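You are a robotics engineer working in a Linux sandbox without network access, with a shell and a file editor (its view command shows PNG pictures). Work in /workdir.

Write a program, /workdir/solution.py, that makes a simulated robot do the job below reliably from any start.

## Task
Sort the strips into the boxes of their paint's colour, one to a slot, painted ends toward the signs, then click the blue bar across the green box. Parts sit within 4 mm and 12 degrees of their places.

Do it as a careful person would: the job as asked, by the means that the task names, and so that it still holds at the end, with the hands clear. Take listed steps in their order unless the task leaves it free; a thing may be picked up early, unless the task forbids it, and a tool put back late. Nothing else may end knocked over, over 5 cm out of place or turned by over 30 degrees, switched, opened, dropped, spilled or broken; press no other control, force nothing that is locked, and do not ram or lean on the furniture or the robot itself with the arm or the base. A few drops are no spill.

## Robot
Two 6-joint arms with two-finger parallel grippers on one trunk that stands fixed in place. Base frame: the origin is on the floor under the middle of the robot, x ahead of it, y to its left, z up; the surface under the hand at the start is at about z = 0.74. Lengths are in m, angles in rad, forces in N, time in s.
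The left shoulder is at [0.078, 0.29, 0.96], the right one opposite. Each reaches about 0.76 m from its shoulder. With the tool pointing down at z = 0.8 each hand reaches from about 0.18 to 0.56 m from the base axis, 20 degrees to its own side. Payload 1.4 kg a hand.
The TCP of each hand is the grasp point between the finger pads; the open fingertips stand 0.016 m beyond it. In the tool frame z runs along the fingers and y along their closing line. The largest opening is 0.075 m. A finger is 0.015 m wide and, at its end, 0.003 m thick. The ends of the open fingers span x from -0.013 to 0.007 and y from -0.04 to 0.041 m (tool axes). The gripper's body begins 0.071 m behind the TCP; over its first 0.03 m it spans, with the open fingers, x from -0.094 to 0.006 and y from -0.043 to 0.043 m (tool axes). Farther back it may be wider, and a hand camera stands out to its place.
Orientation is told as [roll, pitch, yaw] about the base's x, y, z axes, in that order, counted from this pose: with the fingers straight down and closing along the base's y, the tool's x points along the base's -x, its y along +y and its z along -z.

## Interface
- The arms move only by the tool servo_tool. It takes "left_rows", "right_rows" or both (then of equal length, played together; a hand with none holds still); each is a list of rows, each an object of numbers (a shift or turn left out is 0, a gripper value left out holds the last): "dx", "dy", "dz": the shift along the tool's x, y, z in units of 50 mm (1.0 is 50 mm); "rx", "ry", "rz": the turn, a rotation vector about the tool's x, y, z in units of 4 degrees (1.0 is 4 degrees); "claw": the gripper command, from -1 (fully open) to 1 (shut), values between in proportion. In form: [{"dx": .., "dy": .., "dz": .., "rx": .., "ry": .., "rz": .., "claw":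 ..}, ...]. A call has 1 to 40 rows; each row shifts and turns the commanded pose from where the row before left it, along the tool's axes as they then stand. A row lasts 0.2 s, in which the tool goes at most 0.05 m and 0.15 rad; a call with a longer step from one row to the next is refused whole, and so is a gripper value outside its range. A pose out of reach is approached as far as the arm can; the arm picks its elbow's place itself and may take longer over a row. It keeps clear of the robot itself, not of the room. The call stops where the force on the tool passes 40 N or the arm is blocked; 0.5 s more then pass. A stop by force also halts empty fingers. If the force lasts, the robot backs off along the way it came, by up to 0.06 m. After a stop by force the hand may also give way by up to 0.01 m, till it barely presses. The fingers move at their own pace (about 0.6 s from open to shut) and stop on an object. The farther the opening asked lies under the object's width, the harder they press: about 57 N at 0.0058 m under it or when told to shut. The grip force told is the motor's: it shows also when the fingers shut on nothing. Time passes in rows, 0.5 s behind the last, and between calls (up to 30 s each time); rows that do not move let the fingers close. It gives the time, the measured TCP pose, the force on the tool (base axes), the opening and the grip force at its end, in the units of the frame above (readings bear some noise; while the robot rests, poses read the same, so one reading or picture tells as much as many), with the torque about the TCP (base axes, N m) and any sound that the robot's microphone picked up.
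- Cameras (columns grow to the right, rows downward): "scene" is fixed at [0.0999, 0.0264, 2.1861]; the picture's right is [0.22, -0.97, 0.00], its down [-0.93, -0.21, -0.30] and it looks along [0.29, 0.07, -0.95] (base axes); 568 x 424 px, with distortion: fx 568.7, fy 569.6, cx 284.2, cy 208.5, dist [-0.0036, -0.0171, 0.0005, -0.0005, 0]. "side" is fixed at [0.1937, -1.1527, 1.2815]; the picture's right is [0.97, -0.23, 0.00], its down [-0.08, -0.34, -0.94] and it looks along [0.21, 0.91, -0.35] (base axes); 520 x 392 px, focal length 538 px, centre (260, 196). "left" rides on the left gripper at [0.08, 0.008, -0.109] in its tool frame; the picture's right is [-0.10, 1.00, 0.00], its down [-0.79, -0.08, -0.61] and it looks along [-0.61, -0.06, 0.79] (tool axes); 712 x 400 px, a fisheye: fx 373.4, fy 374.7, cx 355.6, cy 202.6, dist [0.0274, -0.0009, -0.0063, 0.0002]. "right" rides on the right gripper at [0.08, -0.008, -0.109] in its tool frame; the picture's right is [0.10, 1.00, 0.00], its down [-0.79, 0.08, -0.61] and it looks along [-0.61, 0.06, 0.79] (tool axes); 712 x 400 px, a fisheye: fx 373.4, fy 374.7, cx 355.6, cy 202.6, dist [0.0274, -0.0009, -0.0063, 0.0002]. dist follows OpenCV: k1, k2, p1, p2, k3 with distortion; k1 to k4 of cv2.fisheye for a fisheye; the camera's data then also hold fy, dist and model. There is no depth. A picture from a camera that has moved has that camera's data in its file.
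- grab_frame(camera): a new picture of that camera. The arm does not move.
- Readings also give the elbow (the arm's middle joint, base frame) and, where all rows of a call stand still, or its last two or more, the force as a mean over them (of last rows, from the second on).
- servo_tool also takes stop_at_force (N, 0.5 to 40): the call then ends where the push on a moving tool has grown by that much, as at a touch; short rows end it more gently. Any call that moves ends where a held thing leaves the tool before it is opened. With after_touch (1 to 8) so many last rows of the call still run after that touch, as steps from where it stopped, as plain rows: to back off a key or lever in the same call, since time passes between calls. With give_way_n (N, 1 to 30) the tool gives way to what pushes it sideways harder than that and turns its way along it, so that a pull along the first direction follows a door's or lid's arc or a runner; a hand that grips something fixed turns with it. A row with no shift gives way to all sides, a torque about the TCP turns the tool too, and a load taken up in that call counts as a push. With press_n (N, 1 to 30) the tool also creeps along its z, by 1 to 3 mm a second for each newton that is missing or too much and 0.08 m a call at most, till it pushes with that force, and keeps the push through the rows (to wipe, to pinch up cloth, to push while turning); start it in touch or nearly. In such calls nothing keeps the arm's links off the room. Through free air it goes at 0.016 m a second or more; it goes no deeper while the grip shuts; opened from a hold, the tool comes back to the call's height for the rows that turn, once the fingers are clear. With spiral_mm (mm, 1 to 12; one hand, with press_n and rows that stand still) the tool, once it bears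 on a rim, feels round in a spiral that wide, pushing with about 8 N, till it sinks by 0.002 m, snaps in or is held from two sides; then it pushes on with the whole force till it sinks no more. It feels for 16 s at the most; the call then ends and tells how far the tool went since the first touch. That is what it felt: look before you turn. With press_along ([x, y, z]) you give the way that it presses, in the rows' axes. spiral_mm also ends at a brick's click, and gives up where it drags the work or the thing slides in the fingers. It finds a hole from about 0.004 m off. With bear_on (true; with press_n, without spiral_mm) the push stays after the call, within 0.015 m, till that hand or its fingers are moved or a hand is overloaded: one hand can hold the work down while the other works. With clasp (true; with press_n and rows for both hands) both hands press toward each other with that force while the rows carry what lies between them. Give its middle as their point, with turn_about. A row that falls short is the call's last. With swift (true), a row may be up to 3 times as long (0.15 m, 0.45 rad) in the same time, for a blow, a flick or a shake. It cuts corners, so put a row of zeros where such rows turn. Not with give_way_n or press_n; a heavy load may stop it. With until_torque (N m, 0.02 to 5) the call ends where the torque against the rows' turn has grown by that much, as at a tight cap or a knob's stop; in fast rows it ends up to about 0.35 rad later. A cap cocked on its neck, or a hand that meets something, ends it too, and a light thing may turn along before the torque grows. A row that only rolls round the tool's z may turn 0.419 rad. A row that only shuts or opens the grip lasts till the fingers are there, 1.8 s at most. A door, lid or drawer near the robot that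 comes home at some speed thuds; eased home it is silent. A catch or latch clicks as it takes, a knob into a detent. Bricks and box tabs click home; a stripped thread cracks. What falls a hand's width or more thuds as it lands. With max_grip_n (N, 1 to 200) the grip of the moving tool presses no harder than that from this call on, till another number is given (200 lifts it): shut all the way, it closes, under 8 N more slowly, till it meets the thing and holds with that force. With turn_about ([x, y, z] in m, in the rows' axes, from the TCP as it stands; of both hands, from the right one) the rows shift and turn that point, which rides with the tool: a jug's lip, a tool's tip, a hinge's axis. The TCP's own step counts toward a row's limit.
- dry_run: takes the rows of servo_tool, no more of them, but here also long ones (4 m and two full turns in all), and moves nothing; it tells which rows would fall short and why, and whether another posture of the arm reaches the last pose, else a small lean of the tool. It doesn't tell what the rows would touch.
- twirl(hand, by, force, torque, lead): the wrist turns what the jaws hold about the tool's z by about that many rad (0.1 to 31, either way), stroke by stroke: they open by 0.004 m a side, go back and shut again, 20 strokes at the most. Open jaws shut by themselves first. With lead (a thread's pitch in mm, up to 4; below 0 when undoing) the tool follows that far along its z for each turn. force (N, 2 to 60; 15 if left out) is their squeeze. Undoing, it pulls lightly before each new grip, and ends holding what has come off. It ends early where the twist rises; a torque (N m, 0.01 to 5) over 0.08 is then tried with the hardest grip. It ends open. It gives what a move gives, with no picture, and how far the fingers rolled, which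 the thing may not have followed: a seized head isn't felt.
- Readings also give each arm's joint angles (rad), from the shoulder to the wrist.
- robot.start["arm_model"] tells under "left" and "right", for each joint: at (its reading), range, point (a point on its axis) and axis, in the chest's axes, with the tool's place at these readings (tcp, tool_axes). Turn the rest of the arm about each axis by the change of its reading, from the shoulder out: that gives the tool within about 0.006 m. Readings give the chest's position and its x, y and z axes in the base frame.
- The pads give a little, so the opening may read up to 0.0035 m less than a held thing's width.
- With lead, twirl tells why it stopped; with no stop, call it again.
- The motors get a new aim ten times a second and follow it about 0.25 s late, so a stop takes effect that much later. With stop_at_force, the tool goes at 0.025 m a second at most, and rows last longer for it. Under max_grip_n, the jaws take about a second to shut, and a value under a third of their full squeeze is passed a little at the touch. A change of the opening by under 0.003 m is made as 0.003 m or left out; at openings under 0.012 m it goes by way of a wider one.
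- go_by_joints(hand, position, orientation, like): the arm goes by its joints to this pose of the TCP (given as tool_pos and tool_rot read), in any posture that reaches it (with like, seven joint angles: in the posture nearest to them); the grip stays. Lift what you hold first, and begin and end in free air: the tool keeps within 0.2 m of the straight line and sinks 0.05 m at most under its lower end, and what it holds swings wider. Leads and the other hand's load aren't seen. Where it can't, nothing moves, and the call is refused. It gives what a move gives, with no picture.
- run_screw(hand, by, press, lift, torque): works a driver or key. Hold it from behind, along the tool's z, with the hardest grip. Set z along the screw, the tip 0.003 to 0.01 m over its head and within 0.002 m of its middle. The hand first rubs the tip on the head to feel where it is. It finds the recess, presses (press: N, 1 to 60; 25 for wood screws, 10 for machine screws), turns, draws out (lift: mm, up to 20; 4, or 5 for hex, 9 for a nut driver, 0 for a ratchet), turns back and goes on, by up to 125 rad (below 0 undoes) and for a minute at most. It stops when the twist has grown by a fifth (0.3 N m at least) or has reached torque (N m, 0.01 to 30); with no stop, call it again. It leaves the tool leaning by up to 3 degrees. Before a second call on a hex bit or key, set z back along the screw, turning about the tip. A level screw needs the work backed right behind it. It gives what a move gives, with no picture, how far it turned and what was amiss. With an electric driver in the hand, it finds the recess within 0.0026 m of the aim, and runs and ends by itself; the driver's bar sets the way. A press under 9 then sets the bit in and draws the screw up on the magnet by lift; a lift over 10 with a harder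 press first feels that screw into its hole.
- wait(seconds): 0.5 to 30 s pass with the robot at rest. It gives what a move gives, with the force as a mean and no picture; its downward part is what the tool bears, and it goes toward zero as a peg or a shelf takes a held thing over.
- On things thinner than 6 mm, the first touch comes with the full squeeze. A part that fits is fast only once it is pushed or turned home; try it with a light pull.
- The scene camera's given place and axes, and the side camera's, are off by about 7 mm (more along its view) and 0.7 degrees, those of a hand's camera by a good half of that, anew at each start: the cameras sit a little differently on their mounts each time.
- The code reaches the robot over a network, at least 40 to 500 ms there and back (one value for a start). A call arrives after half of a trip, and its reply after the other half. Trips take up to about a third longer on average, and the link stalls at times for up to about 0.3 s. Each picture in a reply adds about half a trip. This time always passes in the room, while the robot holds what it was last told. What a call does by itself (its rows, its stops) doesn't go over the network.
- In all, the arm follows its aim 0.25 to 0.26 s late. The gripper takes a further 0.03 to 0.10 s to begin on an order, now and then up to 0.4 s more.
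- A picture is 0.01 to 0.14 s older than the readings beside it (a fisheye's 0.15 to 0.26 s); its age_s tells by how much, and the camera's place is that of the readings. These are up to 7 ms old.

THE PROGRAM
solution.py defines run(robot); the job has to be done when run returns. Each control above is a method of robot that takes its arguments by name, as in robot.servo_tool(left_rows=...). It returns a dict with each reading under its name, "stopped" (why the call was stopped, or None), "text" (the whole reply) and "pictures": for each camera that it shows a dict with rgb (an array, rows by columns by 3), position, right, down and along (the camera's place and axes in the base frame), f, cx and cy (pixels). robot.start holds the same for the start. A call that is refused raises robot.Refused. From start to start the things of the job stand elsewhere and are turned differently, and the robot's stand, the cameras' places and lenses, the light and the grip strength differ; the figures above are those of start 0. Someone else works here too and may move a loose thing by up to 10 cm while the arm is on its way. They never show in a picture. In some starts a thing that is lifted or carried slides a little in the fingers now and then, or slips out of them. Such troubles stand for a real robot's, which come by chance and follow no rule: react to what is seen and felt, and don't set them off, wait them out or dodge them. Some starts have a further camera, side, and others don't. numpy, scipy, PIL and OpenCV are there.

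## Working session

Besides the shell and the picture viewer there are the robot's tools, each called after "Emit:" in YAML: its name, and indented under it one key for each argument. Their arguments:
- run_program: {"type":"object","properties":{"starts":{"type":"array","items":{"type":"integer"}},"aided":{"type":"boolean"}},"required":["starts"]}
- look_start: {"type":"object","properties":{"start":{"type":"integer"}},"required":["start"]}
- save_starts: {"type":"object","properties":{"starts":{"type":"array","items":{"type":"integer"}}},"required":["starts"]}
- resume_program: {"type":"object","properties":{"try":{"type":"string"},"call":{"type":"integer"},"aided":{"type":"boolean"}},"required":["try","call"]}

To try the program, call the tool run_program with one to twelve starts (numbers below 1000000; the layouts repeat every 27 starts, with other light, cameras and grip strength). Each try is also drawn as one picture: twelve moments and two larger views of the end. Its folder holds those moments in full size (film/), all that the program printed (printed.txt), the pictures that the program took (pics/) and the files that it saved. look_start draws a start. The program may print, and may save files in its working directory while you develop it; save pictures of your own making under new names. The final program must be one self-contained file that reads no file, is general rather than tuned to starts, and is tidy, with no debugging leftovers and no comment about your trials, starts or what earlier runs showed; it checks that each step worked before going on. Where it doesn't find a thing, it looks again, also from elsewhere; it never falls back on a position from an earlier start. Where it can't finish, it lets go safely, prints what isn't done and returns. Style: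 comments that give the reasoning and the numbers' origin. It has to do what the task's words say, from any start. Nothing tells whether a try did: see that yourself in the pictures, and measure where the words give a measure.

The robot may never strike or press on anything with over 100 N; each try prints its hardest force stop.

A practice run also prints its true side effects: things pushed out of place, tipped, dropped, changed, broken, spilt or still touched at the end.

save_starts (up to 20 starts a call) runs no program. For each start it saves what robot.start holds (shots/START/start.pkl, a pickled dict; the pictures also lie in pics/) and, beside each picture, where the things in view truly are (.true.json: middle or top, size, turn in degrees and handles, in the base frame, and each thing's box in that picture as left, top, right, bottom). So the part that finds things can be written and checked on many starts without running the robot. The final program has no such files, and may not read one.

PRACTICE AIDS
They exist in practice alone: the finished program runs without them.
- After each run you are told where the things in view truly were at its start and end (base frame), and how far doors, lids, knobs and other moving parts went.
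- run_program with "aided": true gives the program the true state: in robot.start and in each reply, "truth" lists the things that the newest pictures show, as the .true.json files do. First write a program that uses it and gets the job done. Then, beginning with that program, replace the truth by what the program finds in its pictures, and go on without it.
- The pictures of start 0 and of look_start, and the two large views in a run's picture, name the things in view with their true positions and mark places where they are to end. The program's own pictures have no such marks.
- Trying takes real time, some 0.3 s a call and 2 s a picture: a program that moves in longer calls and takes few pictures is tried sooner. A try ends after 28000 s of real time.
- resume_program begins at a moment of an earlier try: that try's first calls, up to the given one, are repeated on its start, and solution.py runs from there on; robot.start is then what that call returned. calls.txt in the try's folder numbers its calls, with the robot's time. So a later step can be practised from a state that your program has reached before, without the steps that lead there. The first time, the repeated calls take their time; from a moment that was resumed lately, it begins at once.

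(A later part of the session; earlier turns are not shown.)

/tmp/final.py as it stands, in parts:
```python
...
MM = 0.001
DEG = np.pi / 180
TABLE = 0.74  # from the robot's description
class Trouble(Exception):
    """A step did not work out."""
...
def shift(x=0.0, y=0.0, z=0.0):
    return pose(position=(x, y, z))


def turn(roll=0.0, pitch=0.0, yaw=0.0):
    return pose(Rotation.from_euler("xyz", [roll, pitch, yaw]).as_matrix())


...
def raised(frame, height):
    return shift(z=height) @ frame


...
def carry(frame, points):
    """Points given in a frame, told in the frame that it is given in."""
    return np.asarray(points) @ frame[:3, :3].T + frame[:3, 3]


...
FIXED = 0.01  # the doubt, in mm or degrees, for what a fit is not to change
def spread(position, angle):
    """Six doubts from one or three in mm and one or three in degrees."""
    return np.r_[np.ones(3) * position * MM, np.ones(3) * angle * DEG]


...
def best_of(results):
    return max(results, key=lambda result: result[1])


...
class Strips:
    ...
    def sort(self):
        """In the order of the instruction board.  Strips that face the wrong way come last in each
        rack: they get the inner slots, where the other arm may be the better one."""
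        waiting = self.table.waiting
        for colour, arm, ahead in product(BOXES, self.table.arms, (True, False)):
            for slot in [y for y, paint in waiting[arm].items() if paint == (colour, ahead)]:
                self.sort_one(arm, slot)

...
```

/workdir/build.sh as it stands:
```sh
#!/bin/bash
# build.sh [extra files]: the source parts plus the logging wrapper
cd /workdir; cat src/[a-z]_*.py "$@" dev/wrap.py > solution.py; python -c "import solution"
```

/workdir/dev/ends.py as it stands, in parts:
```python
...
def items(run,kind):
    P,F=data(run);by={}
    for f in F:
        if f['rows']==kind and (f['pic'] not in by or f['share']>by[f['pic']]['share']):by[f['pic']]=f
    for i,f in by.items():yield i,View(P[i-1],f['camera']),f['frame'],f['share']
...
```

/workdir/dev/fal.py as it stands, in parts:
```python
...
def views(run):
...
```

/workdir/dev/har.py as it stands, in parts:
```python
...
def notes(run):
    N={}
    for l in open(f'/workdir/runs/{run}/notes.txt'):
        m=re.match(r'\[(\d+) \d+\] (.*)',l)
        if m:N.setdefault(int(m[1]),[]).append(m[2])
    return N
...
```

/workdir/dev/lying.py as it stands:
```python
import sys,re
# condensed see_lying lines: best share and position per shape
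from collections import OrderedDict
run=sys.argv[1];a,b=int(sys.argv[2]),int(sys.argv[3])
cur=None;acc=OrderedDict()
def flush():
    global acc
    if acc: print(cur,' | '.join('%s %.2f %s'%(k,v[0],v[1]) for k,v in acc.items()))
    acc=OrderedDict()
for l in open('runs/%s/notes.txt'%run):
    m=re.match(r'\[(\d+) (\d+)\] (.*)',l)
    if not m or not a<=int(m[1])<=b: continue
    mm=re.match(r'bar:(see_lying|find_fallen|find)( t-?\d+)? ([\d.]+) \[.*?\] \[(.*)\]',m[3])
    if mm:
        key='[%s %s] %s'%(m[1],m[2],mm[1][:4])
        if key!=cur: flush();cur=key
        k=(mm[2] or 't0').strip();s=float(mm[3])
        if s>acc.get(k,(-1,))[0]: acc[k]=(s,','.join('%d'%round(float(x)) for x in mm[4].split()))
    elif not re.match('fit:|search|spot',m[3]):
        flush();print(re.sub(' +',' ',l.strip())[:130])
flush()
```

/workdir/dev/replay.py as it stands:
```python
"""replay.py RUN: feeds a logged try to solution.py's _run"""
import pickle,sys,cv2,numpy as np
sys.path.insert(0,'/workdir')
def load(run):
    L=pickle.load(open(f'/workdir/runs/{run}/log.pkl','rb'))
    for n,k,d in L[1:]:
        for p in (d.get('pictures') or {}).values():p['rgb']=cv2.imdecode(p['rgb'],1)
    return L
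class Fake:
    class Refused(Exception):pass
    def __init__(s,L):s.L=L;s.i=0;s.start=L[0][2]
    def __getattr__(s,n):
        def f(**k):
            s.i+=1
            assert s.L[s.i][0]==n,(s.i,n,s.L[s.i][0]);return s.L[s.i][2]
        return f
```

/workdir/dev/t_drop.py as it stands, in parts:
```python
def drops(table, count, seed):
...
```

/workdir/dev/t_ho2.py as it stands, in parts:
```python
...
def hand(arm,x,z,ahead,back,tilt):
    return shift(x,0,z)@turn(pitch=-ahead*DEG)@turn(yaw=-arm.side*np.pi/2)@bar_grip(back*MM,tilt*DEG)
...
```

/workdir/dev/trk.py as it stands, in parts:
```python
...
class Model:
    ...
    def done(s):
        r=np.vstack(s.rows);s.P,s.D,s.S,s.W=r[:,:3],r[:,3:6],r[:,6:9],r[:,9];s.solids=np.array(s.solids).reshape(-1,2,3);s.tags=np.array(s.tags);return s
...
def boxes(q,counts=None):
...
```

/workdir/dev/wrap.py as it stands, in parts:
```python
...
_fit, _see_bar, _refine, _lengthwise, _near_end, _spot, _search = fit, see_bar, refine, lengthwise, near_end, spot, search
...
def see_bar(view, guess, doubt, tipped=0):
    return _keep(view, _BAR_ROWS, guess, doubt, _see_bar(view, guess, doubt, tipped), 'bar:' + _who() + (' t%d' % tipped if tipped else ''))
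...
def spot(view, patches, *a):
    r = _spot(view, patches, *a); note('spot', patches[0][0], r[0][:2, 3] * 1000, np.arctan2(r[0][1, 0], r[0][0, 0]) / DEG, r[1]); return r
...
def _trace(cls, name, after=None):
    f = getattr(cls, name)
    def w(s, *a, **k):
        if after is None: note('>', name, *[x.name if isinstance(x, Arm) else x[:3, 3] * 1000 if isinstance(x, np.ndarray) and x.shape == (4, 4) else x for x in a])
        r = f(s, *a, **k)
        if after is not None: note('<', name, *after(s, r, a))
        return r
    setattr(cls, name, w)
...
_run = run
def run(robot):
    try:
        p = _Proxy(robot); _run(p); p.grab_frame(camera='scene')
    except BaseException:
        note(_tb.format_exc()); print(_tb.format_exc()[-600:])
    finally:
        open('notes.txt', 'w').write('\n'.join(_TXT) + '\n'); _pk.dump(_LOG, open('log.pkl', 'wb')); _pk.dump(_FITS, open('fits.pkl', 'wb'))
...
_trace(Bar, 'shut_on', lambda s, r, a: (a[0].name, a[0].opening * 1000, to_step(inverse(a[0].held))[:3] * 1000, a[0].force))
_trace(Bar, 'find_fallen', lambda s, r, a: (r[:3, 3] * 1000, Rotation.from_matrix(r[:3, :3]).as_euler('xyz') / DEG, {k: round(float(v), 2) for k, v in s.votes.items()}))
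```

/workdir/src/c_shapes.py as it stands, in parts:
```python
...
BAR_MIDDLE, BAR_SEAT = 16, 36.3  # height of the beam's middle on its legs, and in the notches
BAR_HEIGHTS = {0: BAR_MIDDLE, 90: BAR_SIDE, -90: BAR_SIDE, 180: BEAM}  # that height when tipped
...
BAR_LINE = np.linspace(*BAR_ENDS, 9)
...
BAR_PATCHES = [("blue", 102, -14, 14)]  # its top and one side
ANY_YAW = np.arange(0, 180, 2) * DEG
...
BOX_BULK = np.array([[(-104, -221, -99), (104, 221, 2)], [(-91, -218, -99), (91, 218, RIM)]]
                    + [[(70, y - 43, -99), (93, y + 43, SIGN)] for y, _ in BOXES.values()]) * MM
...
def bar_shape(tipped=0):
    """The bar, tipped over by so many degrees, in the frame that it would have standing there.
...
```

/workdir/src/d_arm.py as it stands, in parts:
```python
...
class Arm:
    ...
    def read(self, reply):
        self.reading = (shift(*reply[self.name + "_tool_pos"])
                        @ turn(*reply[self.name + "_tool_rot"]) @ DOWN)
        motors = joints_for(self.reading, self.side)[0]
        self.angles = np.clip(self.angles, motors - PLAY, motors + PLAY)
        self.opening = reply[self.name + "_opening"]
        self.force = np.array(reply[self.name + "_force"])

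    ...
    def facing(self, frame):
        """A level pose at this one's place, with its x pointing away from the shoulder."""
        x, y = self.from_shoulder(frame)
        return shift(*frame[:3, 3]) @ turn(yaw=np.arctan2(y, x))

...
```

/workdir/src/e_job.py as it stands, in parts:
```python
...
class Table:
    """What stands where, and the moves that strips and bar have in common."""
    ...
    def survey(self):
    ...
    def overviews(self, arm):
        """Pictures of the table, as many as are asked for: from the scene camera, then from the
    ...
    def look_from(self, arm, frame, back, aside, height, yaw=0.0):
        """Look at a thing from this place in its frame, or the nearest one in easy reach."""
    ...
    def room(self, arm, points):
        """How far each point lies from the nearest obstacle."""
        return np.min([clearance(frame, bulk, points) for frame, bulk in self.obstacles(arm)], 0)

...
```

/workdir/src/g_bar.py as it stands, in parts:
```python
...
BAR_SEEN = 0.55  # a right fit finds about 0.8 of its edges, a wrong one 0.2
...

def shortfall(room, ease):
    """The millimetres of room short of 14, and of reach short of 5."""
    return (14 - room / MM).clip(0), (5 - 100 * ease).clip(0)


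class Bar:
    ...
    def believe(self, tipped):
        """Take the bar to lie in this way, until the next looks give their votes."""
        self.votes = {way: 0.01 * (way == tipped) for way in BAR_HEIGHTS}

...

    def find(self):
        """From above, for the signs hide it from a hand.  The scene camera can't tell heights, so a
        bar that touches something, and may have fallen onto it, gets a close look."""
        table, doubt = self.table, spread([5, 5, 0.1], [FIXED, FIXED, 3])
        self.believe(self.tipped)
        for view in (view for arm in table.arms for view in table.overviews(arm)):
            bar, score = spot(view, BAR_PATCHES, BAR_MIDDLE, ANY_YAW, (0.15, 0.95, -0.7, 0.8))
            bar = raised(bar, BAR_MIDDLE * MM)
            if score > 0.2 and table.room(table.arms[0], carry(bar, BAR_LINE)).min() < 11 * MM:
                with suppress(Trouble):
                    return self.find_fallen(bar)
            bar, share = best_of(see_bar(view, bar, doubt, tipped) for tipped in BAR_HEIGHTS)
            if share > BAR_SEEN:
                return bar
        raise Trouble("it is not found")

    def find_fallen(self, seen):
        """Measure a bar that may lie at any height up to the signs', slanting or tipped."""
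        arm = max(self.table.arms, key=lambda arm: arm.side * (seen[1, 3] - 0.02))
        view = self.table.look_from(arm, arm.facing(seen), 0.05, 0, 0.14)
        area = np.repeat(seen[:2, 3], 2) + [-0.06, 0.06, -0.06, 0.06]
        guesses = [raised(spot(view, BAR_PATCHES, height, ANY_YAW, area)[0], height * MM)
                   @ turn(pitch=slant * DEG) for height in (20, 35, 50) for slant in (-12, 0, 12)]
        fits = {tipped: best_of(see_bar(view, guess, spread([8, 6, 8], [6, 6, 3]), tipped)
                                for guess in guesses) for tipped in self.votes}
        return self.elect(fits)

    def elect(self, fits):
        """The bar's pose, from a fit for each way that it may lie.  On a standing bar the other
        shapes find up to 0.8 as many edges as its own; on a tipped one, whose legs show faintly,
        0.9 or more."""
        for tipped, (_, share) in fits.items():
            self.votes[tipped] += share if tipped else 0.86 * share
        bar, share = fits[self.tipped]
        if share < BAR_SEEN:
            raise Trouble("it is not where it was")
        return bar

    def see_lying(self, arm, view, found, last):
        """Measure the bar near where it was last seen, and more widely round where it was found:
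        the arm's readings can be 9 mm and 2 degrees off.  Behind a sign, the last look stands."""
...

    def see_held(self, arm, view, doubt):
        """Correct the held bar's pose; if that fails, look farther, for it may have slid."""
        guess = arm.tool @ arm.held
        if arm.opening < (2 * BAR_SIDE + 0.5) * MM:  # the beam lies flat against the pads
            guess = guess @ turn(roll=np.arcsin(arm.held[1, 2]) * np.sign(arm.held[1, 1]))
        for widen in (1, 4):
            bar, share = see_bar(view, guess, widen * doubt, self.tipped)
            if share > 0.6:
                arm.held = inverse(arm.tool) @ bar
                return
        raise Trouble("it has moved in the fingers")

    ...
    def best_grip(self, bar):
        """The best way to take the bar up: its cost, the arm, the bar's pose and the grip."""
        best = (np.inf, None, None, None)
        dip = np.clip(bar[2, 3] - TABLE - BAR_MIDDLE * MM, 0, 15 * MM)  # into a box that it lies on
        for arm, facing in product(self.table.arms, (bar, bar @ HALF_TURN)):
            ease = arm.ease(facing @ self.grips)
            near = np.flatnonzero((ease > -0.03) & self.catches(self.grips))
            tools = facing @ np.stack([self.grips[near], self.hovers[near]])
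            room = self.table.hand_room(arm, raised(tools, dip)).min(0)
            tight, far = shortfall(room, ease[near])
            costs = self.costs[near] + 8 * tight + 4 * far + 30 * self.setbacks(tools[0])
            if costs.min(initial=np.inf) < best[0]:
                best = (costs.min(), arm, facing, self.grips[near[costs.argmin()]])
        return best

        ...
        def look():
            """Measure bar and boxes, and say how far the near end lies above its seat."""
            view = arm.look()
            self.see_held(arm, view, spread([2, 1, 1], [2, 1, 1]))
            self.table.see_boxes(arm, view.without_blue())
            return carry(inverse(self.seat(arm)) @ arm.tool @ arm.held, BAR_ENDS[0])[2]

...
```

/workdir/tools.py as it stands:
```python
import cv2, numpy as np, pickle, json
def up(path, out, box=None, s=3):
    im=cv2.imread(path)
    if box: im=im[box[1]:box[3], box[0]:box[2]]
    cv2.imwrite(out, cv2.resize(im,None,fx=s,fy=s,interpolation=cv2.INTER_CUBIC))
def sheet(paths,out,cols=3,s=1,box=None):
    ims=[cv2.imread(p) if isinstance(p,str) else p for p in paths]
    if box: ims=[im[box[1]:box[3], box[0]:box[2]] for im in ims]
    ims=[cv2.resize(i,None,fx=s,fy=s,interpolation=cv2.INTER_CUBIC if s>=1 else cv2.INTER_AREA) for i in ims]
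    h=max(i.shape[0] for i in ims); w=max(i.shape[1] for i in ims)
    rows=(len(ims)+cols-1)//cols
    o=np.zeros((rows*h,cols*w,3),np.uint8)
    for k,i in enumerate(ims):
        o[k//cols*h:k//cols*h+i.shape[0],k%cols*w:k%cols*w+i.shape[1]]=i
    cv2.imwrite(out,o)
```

View /workdir/v/a.png

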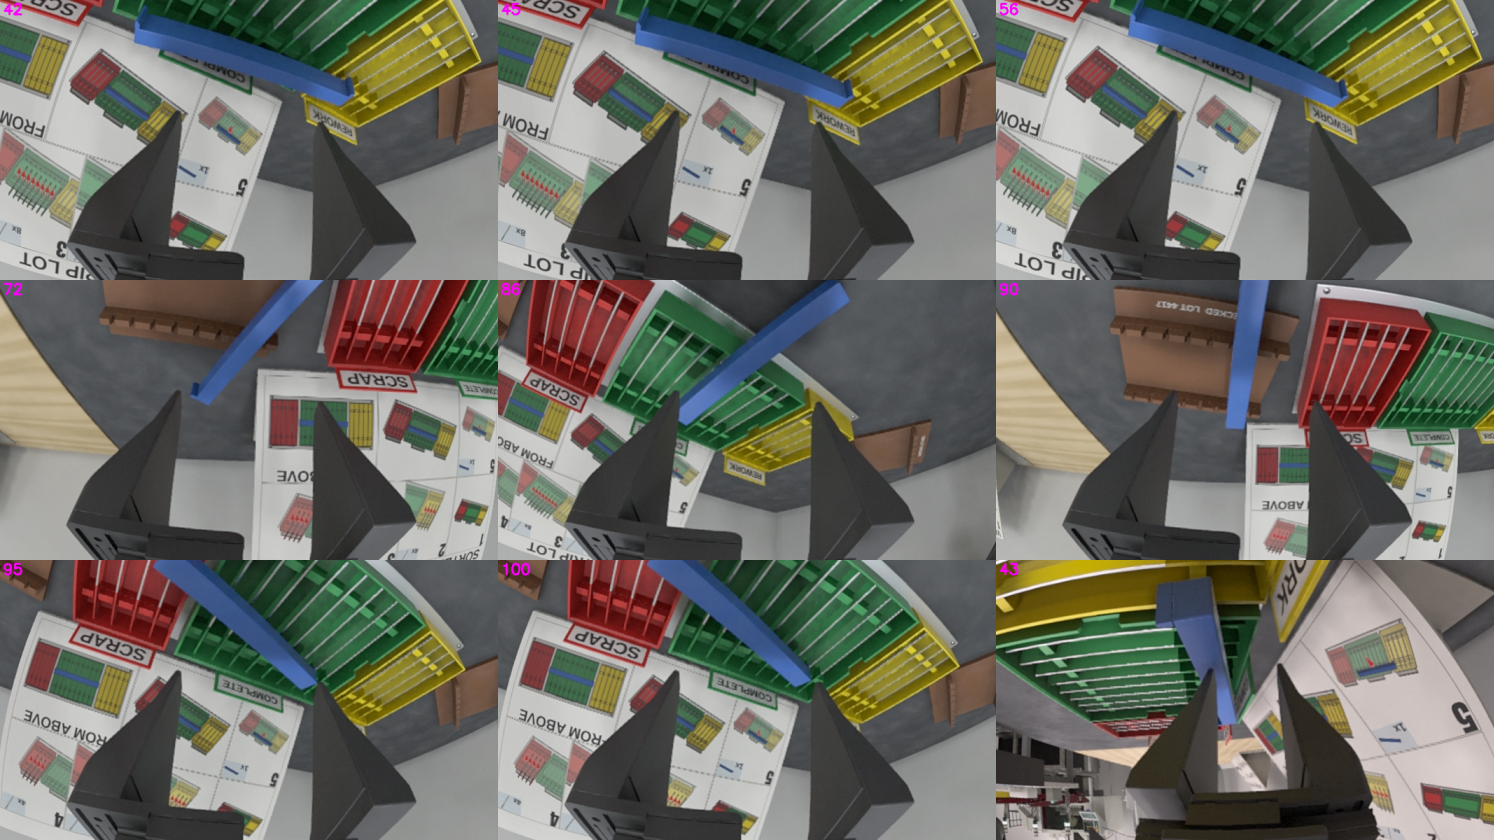

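```bash
cd /workdir; cat > dev/fal2.py <<'EOF'
import sys,re,time;sys.path+=['/workdir','/workdir/dev']
from fal import *
def cases(run):
    get=views(run);T=open(f'/workdir/runs/{run}/notes.txt').read().split('\n');out=[];seen=None;done=set()
    for l in T:
        m=re.match(r'\[(\d+) \d+\] spot blue \[(.*?)\] (\S+) (\S+)',l)
        if m and int(m[1]) not in done and not get(int(m[1]))[0].fisheye:
            x,y=map(float,m[2].split());seen=(int(m[1]),shift(x*MM,y*MM,TABLE+.016)@turn(yaw=float(m[3])*DEG))
        m=re.match(r'\[(\d+) \d+\] bar:find_fallen',l)
        if m and int(m[1]) not in done:
            done.add(int(m[1]));out.append((int(m[1]),get(int(m[1]))[0],get(seen[0])[0],seen[1]))
    return out
def show(b): return '%s r%d p%d'%(','.join('%d'%round(x) for x in b[:3,3]*1000),*np.round(Rotation.from_matrix(b[:3,:3]).as_euler('xyz')[:2]/DEG))
def variant(view,over,seen,heights,slants,doubt,pen):
    sight=over.camera[:3,3]-seen[:3,3];sight/=sight[2]
    def rated(guess,tipped):
        bar,share=S._see_bar(view,guess,doubt,tipped)
        off=np.linalg.norm(np.cross(bar[:3,3]-seen[:3,3],sight))
        return bar,share-pen*(off/.01)**2,off
    guesses=[shift(*sight*h*MM)@seen@turn(pitch=s*DEG) for h in heights for s in slants]
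    return {t:best_of(rated(g,t) for g in guesses) for t in BAR_HEIGHTS}
if __name__=='__main__':
    for i,view,over,seen in cases(sys.argv[1]):
        t=time.time()
        f=variant(view,over,seen,(0,12,24,36,48),(-14,0,14),spread([5,5,6],[3,6,2]),.05)
        print(i,' | '.join('t%d %.2f %s o%d'%(k,v[1],show(v[0]),v[2]*1000) for k,v in f.items()),'%.0fs'%(time.time()-t))
EOF
python dev/fal2.py 048_start557;  python dev/lying.py 048_start557 42 104 | grep -E 'see_ ' | cut -c1-125
```

```text
42 t0 0.83 572,-39,797 r11 p0 o3 | t90 0.71 573,-42,800 r-4 p0 o1 | t-90 0.71 576,-42,797 r-3 p0 o2 | t180 0.46 577,-41,802 r11 p2 o4 5s
45 t0 0.83 575,-42,796 r11 p0 o4 | t90 0.69 577,-42,798 r-3 p0 o3 | t-90 0.72 579,-44,796 r-3 p-1 o2 | t180 0.44 579,-44,801 r11 p2 o3 5s
50 t0 0.81 575,-42,796 r11 p0 o3 | t90 0.72 577,-43,798 r-3 p0 o3 | t-90 0.75 578,-44,797 r-3 p0 o2 | t180 0.42 578,-44,803 r10 p3 o3 5s
56 t0 0.82 578,-43,795 r11 p-1 o2 | t90 0.73 578,-42,798 r-3 p0 o0 | t-90 0.74 579,-44,797 r-3 p0 o1 | t180 0.45 580,-42,800 r3 p-4 o1 5s
72 t0 0.63 549,-357,773 r1 p15 o11 | t90 0.87 549,-362,781 r-4 p9 o6 | t-90 0.60 546,-360,781 r-5 p8 o9 | t180 0.48 554,-360,780 r1 p8 o3 5s
86 t0 0.94 401,-66,786 r-4 p17 o4 | t90 0.63 401,-66,793 r5 p13 o3 | t-90 0.47 396,-69,816 r17 p15 o4 | t180 0.53 397,-65,792 r-4 p16 o5 5s
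90 t0 0.97 450,-357,782 r0 p11 o6 | t90 0.43 462,-355,780 r-3 p8 o16 | t-90 0.74 445,-360,778 r0 p16 o6 | t180 0.65 445,-357,787 r0 p10 o6 5s
95 t0 0.98 517,-115,788 r0 p1 o1 | t90 0.48 520,-116,790 r-19 p-2 o4 | t-90 0.63 519,-117,782 r-7 p-7 o3 | t180 0.64 518,-115,795 r-1 p0 o2 5s
100 t0 0.97 517,-114,787 r-1 p0 o1 | t90 0.49 512,-116,800 r0 p7 o5 | t-90 0.58 520,-117,778 r-7 p-8 o3 | t180 0.61 516,-117,794 r0 p-2 o4 5s
[43 1108] see_ t0 0.32 592,-22,774 | t90 0.12 592,-24,774 | t-90 0.49 589,-25,774 | t180 0.19 594,-20,774
[46 1141] see_ t0 0.52 580,-37,795 | t90 0.62 577,-34,800 | t-90 0.44 579,-42,794 | t180 0.42 580,-36,795
[47 1144] see_ t0 0.46 580,-34,797 | t90 0.60 578,-38,800 | t-90 0.48 578,-31,799 | t180 0.28 579,-36,794
[48 1153] see_ t0 0.40 580,-38,795 | t90 0.44 578,-35,799 | t-90 0.43 578,-33,799 | t180 0.43 578,-39,794
[51 1186] see_ t0 0.57 580,-35,797 | t90 0.47 577,-32,801 | t-90 0.60 578,-39,801 | t180 0.42 580,-39,797
[52 1195] see_ t0 0.61 573,-31,802 | t90 0.57 577,-34,801 | t-90 0.62 577,-38,801 | t180 0.51 574,-31,802
[53 1200] see_ t0 0.58 580,-35,797 | t90 0.54 577,-33,801 | t-90 0.65 578,-38,801 | t180 0.46 579,-33,801
[54 1202] see_ t0 0.65 580,-35,796 | t90 0.53 577,-30,801 | t-90 0.56 578,-37,801 | t180 0.60 575,-30,803
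[57 1236] see_ t0 0.67 580,-41,794 | t90 0.76 581,-42,797 | t-90 0.62 581,-46,800 | t180 0.54 582,-39,793
[58 1240] see_ t0 0.65 578,-52,802 | t90 0.80 581,-43,799 | t-90 0.61 578,-44,799 | t180 0.38 581,-51,802
[59 1246] see_ t0 0.64 577,-52,799 | t90 0.82 579,-45,798 | t-90 0.57 576,-44,797 | t180 0.52 577,-50,798
[60 1249] see_ t0 0.71 579,-49,801 | t90 0.82 582,-42,800 | t-90 0.64 581,-41,799 | t180 0.53 584,-40,796
[61 1251] see_ t0 0.63 577,-47,797 | t90 0.79 580,-43,798 | t-90 0.51 580,-47,800 | t180 0.45 580,-49,798
[62 1254] see_ t0 0.68 583,-44,797 | t90 0.78 581,-44,799 | t-90 0.60 580,-44,800 | t180 0.54 582,-39,794
[69 1325] see_ t0 0.98 305,-2,759 | t90 0.43 308,-7,756 | t-90 0.55 300,3,755 | t180 0.54 305,-9,765
[70 1327] see_ t0 0.91 305,-2,758 | t90 0.63 308,3,757 | t-90 0.54 300,3,756 | t180 0.63 305,0,756
[73 1358] see_ t0 0.46 552,-358,785 | t90 0.41 569,-373,783 | t-90 0.85 555,-361,783 | t180 0.46 554,-358,786
[74 1360] see_ t0 0.71 543,-359,787 | t90 0.51 574,-378,784 | t-90 0.69 553,-362,785 | t180 0.48 547,-360,787
[75 1362] see_ t0 0.59 552,-365,783 | t90 0.58 562,-369,785 | t-90 0.80 553,-362,784 | t180 0.46 556,-361,784
[76 1364] see_ t0 0.62 546,-362,787 | t90 0.54 557,-364,785 | t-90 0.76 555,-363,785 | t180 0.35 558,-362,785
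[77 1366] see_ t0 0.74 544,-360,786 | t90 0.51 552,-362,784 | t-90 0.75 552,-362,785 | t180 0.52 546,-360,786
[82 1431] see_ t0 0.94 306,112,761 | t90 0.61 311,115,758 | t-90 0.59 304,119,758 | t180 0.57 303,106,767
[83 1433] see_ t0 0.94 306,112,761 | t90 0.67 312,115,761 | t-90 0.46 308,124,757 | t180 0.59 306,110,762
[84 1435] see_ t0 0.94 306,112,761 | t90 0.60 311,115,759 | t-90 0.53 305,119,758 | t180 0.53 306,111,761
[87 1467] see_ t0 0.92 401,-64,786 | t90 0.61 406,-68,787 | t-90 0.46 402,-67,787 | t180 0.65 392,-62,790
[88 1469] see_ t0 0.93 401,-64,786 | t90 0.64 405,-68,785 | t-90 0.68 407,-61,784 | t180 0.61 401,-64,785
[91 1497] see_ t0 0.98 453,-356,778 | t90 0.75 459,-360,775 | t-90 0.64 460,-352,776 | t180 0.68 443,-355,782
[92 1499] see_ t0 0.98 451,-356,777 | t90 0.65 447,-358,778 | t-90 0.45 462,-353,774 | t180 0.70 436,-354,781
[93 1502] see_ t0 0.91 453,-357,777 | t90 0.62 458,-361,776 | t-90 0.61 460,-353,776 | t180 0.65 453,-357,775
[96 1533] see_ t0 0.64 495,-150,803 | t90 0.69 493,-155,808 | t-90 0.52 496,-147,809 | t180 0.41 496,-138,808
[97 1535] see_ t0 0.52 502,-137,800 | t90 0.66 494,-155,807 | t-90 0.50 494,-155,807 | t180 0.37 489,-155,808
[98 1538] see_ t0 0.46 496,-157,799 | t90 0.48 494,-159,806 | t-90 0.30 496,-155,806 | t180 0.36 498,-144,804
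[101 1559] see_ t0 0.99 516,-113,788 | t90 0.69 520,-111,788 | t-90 0.50 517,-100,783 | t180 0.62 512,-125,795
[102 1561] see_ t0 1.00 516,-113,788 | t90 0.72 521,-109,788 | t-90 0.53 514,-108,787 | t180 0.62 511,-124,795
[103 1563] see_ t0 0.99 517,-112,789 | t90 0.72 521,-109,789 | t-90 0.59 518,-98,784 | t180 0.61 512,-124,796
[104 1565] see_ t0 0.93 517,-112,788 | t90 0.70 521,-111,786 | t-90 0.58 518,-99,784 | t180 0.63 511,-126,795
```

```bash
cd /workdir; cat > dev/fal3.py <<'EOF'
from fal2 import *
for i,view,over,seen in cases(sys.argv[1]):
    f=variant(view,over,seen,(0,12,24,36,48),(-14,0,14),spread([5,5,6],[FIXED,6,2]),0)
    print(i,' | '.join('t%d %.2f %s o%d'%(k,v[1],show(v[0]),v[2]*1000) for k,v in f.items()))
EOF
python dev/fal3.py 048_start557; grep 'spot blue' runs/048_start557/notes.txt | awk '{print $1,$NF}' | awk '{if($1!=p)printf "%s %s  ",$1,$2;p=$1}'; echo; cat runs/04[25]*/notes.txt | grep 'spot blue' | awk '{print $NF}' | sort -n | head -8 | tr '\n' ' '; grep 'spot blue' runs/047_start307/notes.txt | awk '{printf "%s %s  ",$1,$NF}'
```

```text
42 t0 0.66 575,-41,793 r0 p-2 o2 | t90 0.65 577,-40,796 r0 p-1 o4 | t-90 0.64 578,-43,794 r0 p-5 o4 | t180 0.42 578,-41,799 r0 p-1 o5
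45 t0 0.70 577,-43,793 r0 p-2 o3 | t90 0.66 579,-42,796 r0 p-1 o4 | t-90 0.59 576,-44,799 r0 p-1 o1 | t180 0.44 580,-43,799 r0 p-1 o4
50 t0 0.69 578,-44,793 r0 p-3 o2 | t90 0.67 578,-43,797 r0 p-1 o3 | t-90 0.67 581,-45,794 r-1 p-5 o4 | t180 0.44 581,-44,798 r0 p-2 o5
56 t0 0.65 578,-43,793 r0 p-2 o1 | t90 0.67 579,-43,797 r0 p-1 o0 | t-90 0.61 580,-45,796 r0 p-1 o2 | t180 0.44 580,-42,800 r0 p-4 o1
72 t0 0.65 571,-363,753 r0 p19 o17 | t90 0.76 558,-364,775 r0 p9 o2 | t-90 0.54 563,-366,771 r0 p6 o7 | t180 0.49 570,-361,757 r0 p19 o17
86 t0 0.90 401,-68,790 r0 p14 o2 | t90 0.67 396,-70,799 r1 p16 o3 | t-90 0.49 399,-71,800 r1 p15 o2 | t180 0.47 398,-63,791 r0 p15 o6
90 t0 0.99 451,-358,781 r0 p11 o7 | t90 0.53 445,-353,776 r-1 p3 o2 | t-90 0.74 447,-360,777 r1 p16 o6 | t180 0.67 446,-357,789 r0 p8 o7
95 t0 0.97 517,-115,787 r0 p0 o1 | t90 0.59 511,-114,803 r0 p2 o5 | t-90 0.45 521,-115,777 r0 p-6 o4 | t180 0.64 518,-115,795 r0 p-1 o2
100 t0 0.97 517,-114,787 r0 p0 o1 | t90 0.53 509,-114,804 r0 p3 o6 | t-90 0.50 518,-114,782 r0 p-3 o1 | t180 0.60 517,-114,796 r0 p0 o2
[18 0.78  [22 0.78  [25 0.81  [35 0.84  [38 0.84  [41 0.59  [42 0.28  [44 0.59  [45 0.27  [49 0.59  [50 0.27  [55 0.6  [56 0.28  [68 0.84  [71 0.76  [72 0.61  [81 0.86  [85 0.82  [86 0.44  [89 0.81  [90 0.5  [94 0.73  [95 0.48  [99 0.72  [100 0.48  [106 0.84  [109 0.83  [118 0.82  
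0.52 0.54 0.54 0.55 0.55 0.55 0.56 0.6 [18 0.73  [21 0.7  [24 0.73  [29 0.77  [36 0.77  [40 0.76  [43 0.77  [47 0.76  [47 0.75  [48 0.21  [48 0.22  [49 0.16  [51 0.76  [56 0.76  [62 0.75  [62 0.75  [63 0.18  [63 0.19  [64 0.16  [66 0.76  [72 0.76  [76 0.76  [78 0.76  [84 0.85  [96 0.86  
```

```bash
cd /workdir; python - <<'EOF'
p='src/g_bar.py';s=open(p).read()
old=s[s.index('    def find(self):'):s.index('    def see_held(')]
new='''    def find(self):
        """From above, for the signs hide it from a hand.  That doesn't tell heights, so a bar that
        touches something, and may have fallen onto it, gets a close look.  The bar scores 0.5 or
        more, its small drawings on the instruction board far less."""
        table, doubt = self.table, spread([5, 5, 0.1], [FIXED, FIXED, 3])
        self.believe(self.tipped)
        for view in (view for arm in table.arms for view in table.overviews(arm)):
            bar, score = spot(view, BAR_PATCHES, BAR_MIDDLE, ANY_YAW, (0.15, 0.95, -0.7, 0.8))
            bar, fits = raised(bar, BAR_MIDDLE * MM), []
            if score > 0.3 and table.room(table.arms[0], carry(bar, BAR_LINE)).min() < 11 * MM:
                fits.append(self.see_fallen(bar, view.camera[:3, 3] - bar[:3, 3]))
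            fits.append(best_of(see_bar(view, bar, doubt, tipped) for tipped in BAR_HEIGHTS))
            for bar, share in fits:
                if share > BAR_SEEN:
                    return bar
        raise Trouble("it is not found")

    def see_fallen(self, spotted, sight):
        """Fit a bar that may slant, anywhere on this line of sight up to the signs' height."""
        arm = self.table.arms[int(spotted[1, 3] < 0)]
        view = self.table.look_from(arm, arm.facing(spotted), 0.09, 0, 0.14)
        guesses = [shift(*sight / sight[2] * rise * MM) @ spotted @ turn(pitch=slant * DEG)
                   for rise in range(0, 49, 12) for slant in (-14, 0, 14)]
        return best_of(see_bar(view, guess, spread([5, 5, 6], [3, 6, 2]), tipped)
                       for guess, tipped in product(guesses, BAR_HEIGHTS))

    def see_lying(self, arm, view, found, last):
        """Measure the bar near where it was last seen, and more widely round where it was found:
        the arm's readings can be 9 mm and 2 degrees off.  Behind a sign, the last look stands."""
        view.screens = [(self.table.boxes[arm], BOX_BULK + [[-2 * MM], [2 * MM]])]
        if len(bar_shape().seen(view, last)) < 50:  # a sixth of its edges
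            return last
        doubt = spread([3, 5, 2], [3, 1.5, 2] if off_table(found) > 5 * MM else [FIXED, 0.6, 2])
        fits = {tipped: best_of([see_bar(view, last, doubt, tipped),
                                 see_bar(view, found, 2 * doubt, tipped)]) for tipped in self.votes}
        # On a standing bar the other shapes find up to 0.8 as many edges as its own; on a tipped
        # one, whose legs show faintly, 0.9 or more.
        for tipped, (_, share) in fits.items():
            self.votes[tipped] += share if tipped else 0.86 * share
        bar, share = fits[self.tipped]
        if share < BAR_SEEN:
            raise Trouble("it is not where it was")
        return bar

'''
s=s.replace(old,new)
s=s.replace('''        dip = np.clip(bar[2, 3] - TABLE - BAR_MIDDLE * MM, 0, 15 * MM)  # into a box that it lies on
''','''        dip = np.clip(off_table(bar), 0, 15 * MM)  # the fingers may dip into a box that it lies on
''')
s=s.replace('''def shortfall(room''','''def off_table(bar):
    return bar[2, 3] - TABLE - BAR_MIDDLE * MM


def shortfall(room''')
open(p,'w').write(s)
p='dev/wrap.py';s=open(p).read()
s=s[:s.index("_trace(Bar, 'find_fallen'")]+"_trace(Bar, 'see_fallen', lambda s, r, a: (r[1], r[0][:3, 3] * 1000, Rotation.from_matrix(r[0][:3, :3]).as_euler('xyz') / DEG))\n"
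open(p,'w').write(s)
EOF
sed -i 's/find_fallen/see_fallen/g' dev/lying.py dev/fal2.py
python - <<'EOF'
p='/workdir/dev/t_drop.py';s=open(p).read()
s=s[:s.index('def run(robot)')]+'''def run(robot):
    table = Table(robot); table.survey(); Strips(table).sort()
    drops(table, 3, int(robot.start["left_tool_pos"][0] * 1e5))
'''
open('/workdir/dev/t_drop2.py','w').write(s)
EOF
./build.sh dev/t_drop2.py
```

```text
(no output)
```

Emit:
run_program:
  starts: [298,301,307,311,316,322]
  aided: true

```text
start 298: the program ran to its end; ended at 1603 s after 866 calls; force stops 0; side effects: none; picture: runs/049_start298/film.png
truly, at the start (base frame, m): yellow-tipped strip middle [0.458, 0.58, 0.766], turned -66.0 degrees; green-tipped strip middle [0.467, 0.56, 0.766], turned -66.0 degrees; green-tipped strip middle [0.476, 0.539, 0.766], turned 114.0 degrees; yellow-tipped strip middle [0.485, 0.519, 0.766], turned -66.0 degrees; green-tipped strip middle [0.494, 0.499, 0.766], turned -66.0 degrees; yellow-tipped strip middle [0.503, 0.479, 0.766], turned 114.0 degrees; yellow-tipped strip middle [0.512, 0.459, 0.766], turned -66.0 degrees; green-tipped strip middle [0.521, 0.439, 0.766], turned -66.0 degrees; green-tipped strip middle [0.547, -0.145, 0.766], turned -81.0 degrees; red-tipped strip middle [0.55, -0.167, 0.766], turned 99.0 degrees; green-tipped strip middle [0.554, -0.188, 0.766], turned -81.0 degrees; green-tipped strip middle [0.557, -0.21, 0.766], turned -81.0 degrees; red-tipped strip middle [0.561, -0.232, 0.766], turned -81.0 degrees; red-tipped strip middle [0.565, -0.253, 0.766], turned -81.0 degrees; green-tipped strip middle [0.568, -0.275, 0.766], turned 99.0 degrees; red-tipped strip middle [0.572, -0.297, 0.766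], turned -81.0 degrees
truly, at the end (base frame, m): yellow-tipped strip middle [0.559, 0.336, 0.766], turned -90.0 degrees; green-tipped strip middle [0.561, 0.217, 0.766], turned -90.0 degrees; green-tipped strip middle [0.561, 0.15, 0.766], turned -90.0 degrees; yellow-tipped strip middle [0.561, 0.314, 0.766], turned -90.0 degrees; green-tipped strip middle [0.559, 0.195, 0.766], turned -90.0 degrees; yellow-tipped strip middle [0.56, 0.27, 0.766], turned -90.0 degrees; yellow-tipped strip middle [0.562, 0.292, 0.766], turned -90.0 degrees; green-tipped strip middle [0.562, 0.173, 0.766], turned -90.0 degrees; green-tipped strip middle [0.559, 0.062, 0.766], turned -90.0 degrees; red-tipped strip middle [0.56, 0.01, 0.766], turned -90.0 degrees; green-tipped strip middle [0.56, 0.085, 0.766], turned -90.0 degrees; green-tipped strip middle [0.559, 0.107, 0.766], turned -90.0 degrees; red-tipped strip middle [0.561, -0.056, 0.766], turned -90.0 degrees; red-tipped strip middle [0.559, -0.034, 0.766], turned -90.0 degrees; green-tipped strip middle [0.56, 0.129, 0.766], turned -90.0 degrees; red-tipped strip middle [0.561, -0.012, 0.766], turned -90.0 degrees
installed 0

start 301: the program ran to its end; ended at 1391 s after 837 calls; force stops 0; side effects: none; picture: runs/049_start301/film.png
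truly, at the start (base frame, m): yellow-tipped strip middle [0.502, 0.466, 0.766], turned -85.0 degrees; green-tipped strip middle [0.504, 0.444, 0.766], turned -85.0 degrees; green-tipped strip middle [0.505, 0.423, 0.766], turned 95.0 degrees; yellow-tipped strip middle [0.507, 0.401, 0.766], turned -85.0 degrees; green-tipped strip middle [0.509, 0.379, 0.766], turned -85.0 degrees; yellow-tipped strip middle [0.511, 0.357, 0.766], turned 95.0 degrees; yellow-tipped strip middle [0.513, 0.335, 0.766], turned -85.0 degrees; green-tipped strip middle [0.515, 0.313, 0.766], turned -85.0 degrees; green-tipped strip middle [0.431, -0.243, 0.766], turned -88.0 degrees; red-tipped strip middle [0.431, -0.265, 0.766], turned 92.0 degrees; green-tipped strip middle [0.432, -0.287, 0.766], turned -88.0 degrees; green-tipped strip middle [0.433, -0.309, 0.766], turned -88.0 degrees; red-tipped strip middle [0.434, -0.331, 0.766], turned -88.0 degrees; red-tipped strip middle [0.435, -0.353, 0.766], turned -88.0 degrees; green-tipped strip middle [0.436, -0.375, 0.766], turned 92.0 degrees; red-tipped strip middle [0.437, -0.397, 0.766], turned -88.0 degrees
truly, at the end (base frame, m): yellow-tipped strip middle [0.512, 0.236, 0.766], turned -90.0 degrees; green-tipped strip middle [0.51, 0.117, 0.766], turned -90.0 degrees; green-tipped strip middle [0.511, 0.051, 0.766], turned -90.0 degrees; yellow-tipped strip middle [0.51, 0.214, 0.766], turned -90.0 degrees; green-tipped strip middle [0.509, 0.095, 0.766], turned -90.0 degrees; yellow-tipped strip middle [0.511, 0.17, 0.766], turned -90.0 degrees; yellow-tipped strip middle [0.511, 0.192, 0.766], turned -90.0 degrees; green-tipped strip middle [0.51, 0.073, 0.766], turned -90.0 degrees; green-tipped strip middle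 [0.511, -0.037, 0.766], turned -90.0 degrees; red-tipped strip middle [0.509, -0.09, 0.766], turned -90.0 degrees; green-tipped strip middle [0.509, -0.015, 0.766], turned -90.0 degrees; green-tipped strip middle [0.511, 0.007, 0.766], turned -90.0 degrees; red-tipped strip middle [0.51, -0.156, 0.766], turned -90.0 degrees; red-tipped strip middle [0.511, -0.134, 0.766], turned -90.0 degrees; green-tipped strip middle [0.511, 0.029, 0.766], turned -90.0 degrees; red-tipped strip middle [0.511, -0.112, 0.766], turned -90.0 degrees
installed 0

start 307: the program ran to its end; ended at 1382 s after 969 calls; force stops 0; side effects: none; picture: runs/049_start307/film.png
truly, at the start (base frame, m): yellow-tipped strip middle [0.528, 0.414, 0.766], turned -79.0 degrees; green-tipped strip middle [0.532, 0.392, 0.766], turned -79.0 degrees; green-tipped strip middle [0.537, 0.371, 0.766], turned 101.0 degrees; yellow-tipped strip middle [0.541, 0.349, 0.766], turned -79.0 degrees; green-tipped strip middle [0.545, 0.327, 0.766], turned -79.0 degrees; yellow-tipped strip middle [0.549, 0.306, 0.766], turned 101.0 degrees; yellow-tipped strip middle [0.553, 0.284, 0.766], turned -79.0 degrees; green-tipped strip middle [0.557, 0.263, 0.766], turned -79.0 degrees; green-tipped strip middle [0.45, -0.247, 0.766], turned -104.0 degrees; red-tipped strip middle [0.445, -0.269, 0.766], turned 76.0 degrees; green-tipped strip middle [0.439, -0.29, 0.766], turned -104.0 degrees; green-tipped strip middle [0.434, -0.311, 0.766], turned -104.0 degrees; red-tipped strip middle [0.429, -0.333, 0.766], turned -104.0 degrees; red-tipped strip middle [0.424, -0.354, 0.766], turned -104.0 degrees; green-tipped strip middle [0.419, -0.375, 0.766], turned 76.0 degrees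; red-tipped strip middle [0.414, -0.397, 0.766], turned -104.0 degrees
truly, at the end (base frame, m): yellow-tipped strip middle [0.561, 0.185, 0.766], turned -90.0 degrees; green-tipped strip middle [0.561, 0.067, 0.766], turned -90.0 degrees; green-tipped strip middle [0.561, 0.001, 0.766], turned -90.0 degrees; yellow-tipped strip middle [0.56, 0.164, 0.766], turned -90.0 degrees; green-tipped strip middle [0.56, 0.045, 0.766], turned -90.0 degrees; yellow-tipped strip middle [0.559, 0.12, 0.766], turned -90.0 degrees; yellow-tipped strip middle [0.56, 0.142, 0.766], turned -90.0 degrees; green-tipped strip middle [0.561, 0.022, 0.766], turned -90.0 degrees; green-tipped strip middle [0.561, -0.088, 0.766], turned -90.0 degrees; red-tipped strip middle [0.561, -0.14, 0.766], turned -90.0 degrees; green-tipped strip middle [0.56, -0.065, 0.766], turned -90.0 degrees; green-tipped strip middle [0.561, -0.044, 0.766], turned -90.0 degrees; red-tipped strip middle [0.561, -0.206, 0.766], turned -90.0 degrees; red-tipped strip middle [0.559, -0.184, 0.766], turned -90.0 degrees; green-tipped strip middle [0.561, -0.021, 0.766], turned -90.0 degrees; red-tipped strip middle [0.56, -0.162, 0.766], turned -90.0 degrees
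installed 0

start 311: the program ran to its end; ended at 1370 s after 896 calls; force stops 0; side effects: none; picture: runs/049_start311/film.png
truly, at the start (base frame, m): yellow-tipped strip middle [0.424, 0.45, 0.766], turned -57.0 degrees; green-tipped strip middle [0.436, 0.431, 0.766], turned -57.0 degrees; green-tipped strip middle [0.448, 0.413, 0.766], turned 123.0 degrees; yellow-tipped strip middle [0.46, 0.394, 0.766], turned -57.0 degrees; green-tipped strip middle [0.472, 0.376, 0.766], turned -57.0 degrees; yellow-tipped strip middle [0.483, 0.358, 0.766], turned 123.0 degrees; yellow-tipped strip middle [0.495, 0.339, 0.766], turned -57.0 degrees; green-tipped strip middle [0.507, 0.321, 0.766], turned -57.0 degrees; green-tipped strip middle [0.569, -0.243, 0.766], turned -80.0 degrees; red-tipped strip middle [0.573, -0.264, 0.766], turned 100.0 degrees; green-tipped strip middle [0.577, -0.286, 0.766], turned -80.0 degrees; green-tipped strip middle [0.581, -0.308, 0.766], turned -80.0 degrees; red-tipped strip middle [0.585, -0.329, 0.766], turned -80.0 degrees; red-tipped strip middle [0.589, -0.351, 0.766], turned -80.0 degrees; green-tipped strip middle [0.592, -0.373, 0.766], turned 100.0 degrees; red-tipped strip middle [0.596, -0.394, 0.766], turned -80.0 degrees
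truly, at the end (base frame, m): yellow-tipped strip middle [0.56, 0.236, 0.766], turned -90.0 degrees; green-tipped strip middle [0.56, 0.117, 0.766], turned -90.0 degrees; green-tipped strip middle [0.561, 0.051, 0.766], turned -90.0 degrees; yellow-tipped strip middle [0.561, 0.214, 0.766], turned -90.0 degrees; green-tipped strip middle [0.559, 0.095, 0.766], turned -90.0 degrees; yellow-tipped strip middle [0.561, 0.17, 0.766], turned -90.0 degrees; yellow-tipped strip middle [0.56, 0.192, 0.766], turned -90.0 degrees; green-tipped strip middle [0.561, 0.073, 0.766], turned -90.0 degrees; green-tipped strip middle [0.561, -0.037, 0.766], turned -90.0 degrees; red-tipped strip middle [0.561, -0.09, 0.766], turned -90.0 degrees; green-tipped strip middle [0.56, -0.015, 0.766], turned -90.0 degrees; green-tipped strip middle [0.56, 0.007, 0.766], turned -90.0 degrees; red-tipped strip middle [0.56, -0.156, 0.766], turned -90.0 degrees; red-tipped strip middle [0.561, -0.134, 0.766], turned -90.0 degrees; green-tipped strip middle [0.561, 0.029, 0.766], turned -90.0 degrees; red-tipped strip middle [0.56, -0.112, 0.766], turned -90.0 degrees
installed 0

start 316: the program ran to its end; ended at 1342 s after 825 calls; force stops 0; side effects: none; picture: runs/049_start316/film.png
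truly, at the start (base frame, m): yellow-tipped strip middle [0.549, 0.382, 0.766], turned -126.0 degrees; green-tipped strip middle [0.536, 0.364, 0.766], turned -126.0 degrees; green-tipped strip middle [0.523, 0.347, 0.766], turned 54.0 degrees; yellow-tipped strip middle [0.509, 0.329, 0.766], turned -126.0 degrees; green-tipped strip middle [0.496, 0.311, 0.766], turned -126.0 degrees; yellow-tipped strip middle [0.483, 0.293, 0.766], turned 54.0 degrees; yellow-tipped strip middle [0.47, 0.276, 0.766], turned -126.0 degrees; green-tipped strip middle [0.457, 0.258, 0.766], turned -126.0 degrees; green-tipped strip middle [0.52, -0.345, 0.766], turned -86.0 degrees; red-tipped strip middle [0.521, -0.367, 0.766], turned 94.0 degrees; green-tipped strip middle [0.523, -0.389, 0.766], turned -86.0 degrees; green-tipped strip middle [0.524, -0.411, 0.766], turned -86.0 degrees; red-tipped strip middle [0.526, -0.433, 0.766], turned -86.0 degrees; red-tipped strip middle [0.527, -0.455, 0.766], turned -86.0 degrees; green-tipped strip middle [0.529, -0.477, 0.766], turned 94.0 degrees; red-tipped strip middle [0.53, -0.499, 0.766], turned -86.0 degrees
truly, at the end (base frame, m): yellow-tipped strip middle [0.511, 0.136, 0.766], turned -90.0 degrees; green-tipped strip middle [0.509, 0.017, 0.766], turned -90.0 degrees; green-tipped strip middle [0.509, -0.049, 0.766], turned -90.0 degrees; yellow-tipped strip middle [0.511, 0.114, 0.766], turned -90.0 degrees; green-tipped strip middle [0.509, -0.005, 0.766], turned -90.0 degrees; yellow-tipped strip middle [0.511, 0.07, 0.766], turned -90.0 degrees; yellow-tipped strip middle [0.509, 0.092, 0.766], turned -90.0 degrees; green-tipped strip middle [0.509, -0.027, 0.766], turned -90.0 degrees; green-tipped strip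 middle [0.511, -0.137, 0.766], turned -90.0 degrees; red-tipped strip middle [0.509, -0.19, 0.766], turned -90.0 degrees; green-tipped strip middle [0.509, -0.115, 0.766], turned -90.0 degrees; green-tipped strip middle [0.511, -0.093, 0.766], turned -90.0 degrees; red-tipped strip middle [0.511, -0.256, 0.766], turned -90.0 degrees; red-tipped strip middle [0.511, -0.234, 0.766], turned -90.0 degrees; green-tipped strip middle [0.509, -0.071, 0.766], turned -90.0 degrees; red-tipped strip middle [0.511, -0.212, 0.766], turned -90.0 degrees
installed 0

start 322: the program ran to its end; ended at 1359 s after 795 calls; force stops 0; side effects: none; picture: runs/049_start322/film.png
truly, at the start (base frame, m): yellow-tipped strip middle [0.551, 0.519, 0.766], turned -102.0 degrees; green-tipped strip middle [0.546, 0.497, 0.766], turned -102.0 degrees; green-tipped strip middle [0.541, 0.476, 0.766], turned 78.0 degrees; yellow-tipped strip middle [0.537, 0.454, 0.766], turned -102.0 degrees; green-tipped strip middle [0.532, 0.433, 0.766], turned -102.0 degrees; yellow-tipped strip middle [0.527, 0.411, 0.766], turned 78.0 degrees; yellow-tipped strip middle [0.522, 0.39, 0.766], turned -102.0 degrees; green-tipped strip middle [0.518, 0.368, 0.766], turned -102.0 degrees; green-tipped strip middle [0.537, -0.221, 0.766], turned -86.0 degrees; red-tipped strip middle [0.539, -0.243, 0.766], turned 94.0 degrees; green-tipped strip middle [0.54, -0.265, 0.766], turned -86.0 degrees; green-tipped strip middle [0.542, -0.287, 0.766], turned -86.0 degrees; red-tipped strip middle [0.543, -0.309, 0.766], turned -86.0 degrees; red-tipped strip middle [0.545, -0.331, 0.766], turned -86.0 degrees; green-tipped strip middle [0.546, -0.353, 0.766], turned 94.0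 degrees; red-tipped strip middle [0.548, -0.375, 0.766], turned -86.0 degrees
truly, at the end (base frame, m): yellow-tipped strip middle [0.56, 0.286, 0.766], turned -90.0 degrees; green-tipped strip middle [0.561, 0.166, 0.766], turned -90.0 degrees; green-tipped strip middle [0.559, 0.101, 0.766], turned -90.0 degrees; yellow-tipped strip middle [0.561, 0.264, 0.766], turned -90.0 degrees; green-tipped strip middle [0.56, 0.144, 0.766], turned -90.0 degrees; yellow-tipped strip middle [0.561, 0.22, 0.766], turned -90.0 degrees; yellow-tipped strip middle [0.56, 0.242, 0.766], turned -90.0 degrees; green-tipped strip middle [0.561, 0.123, 0.766], turned -90.0 degrees; green-tipped strip middle [0.561, 0.013, 0.766], turned -90.0 degrees; red-tipped strip middle [0.561, -0.04, 0.766], turned -90.0 degrees; green-tipped strip middle [0.56, 0.035, 0.766], turned -90.0 degrees; green-tipped strip middle [0.56, 0.057, 0.766], turned -90.0 degrees; red-tipped strip middle [0.561, -0.106, 0.766], turned -90.0 degrees; red-tipped strip middle [0.56, -0.084, 0.766], turned -90.0 degrees; green-tipped strip middle [0.559, 0.079, 0.766], turned -90.0 degrees; red-tipped strip middle [0.561, -0.062, 0.766], turned -90.0 degrees
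installed 0
```

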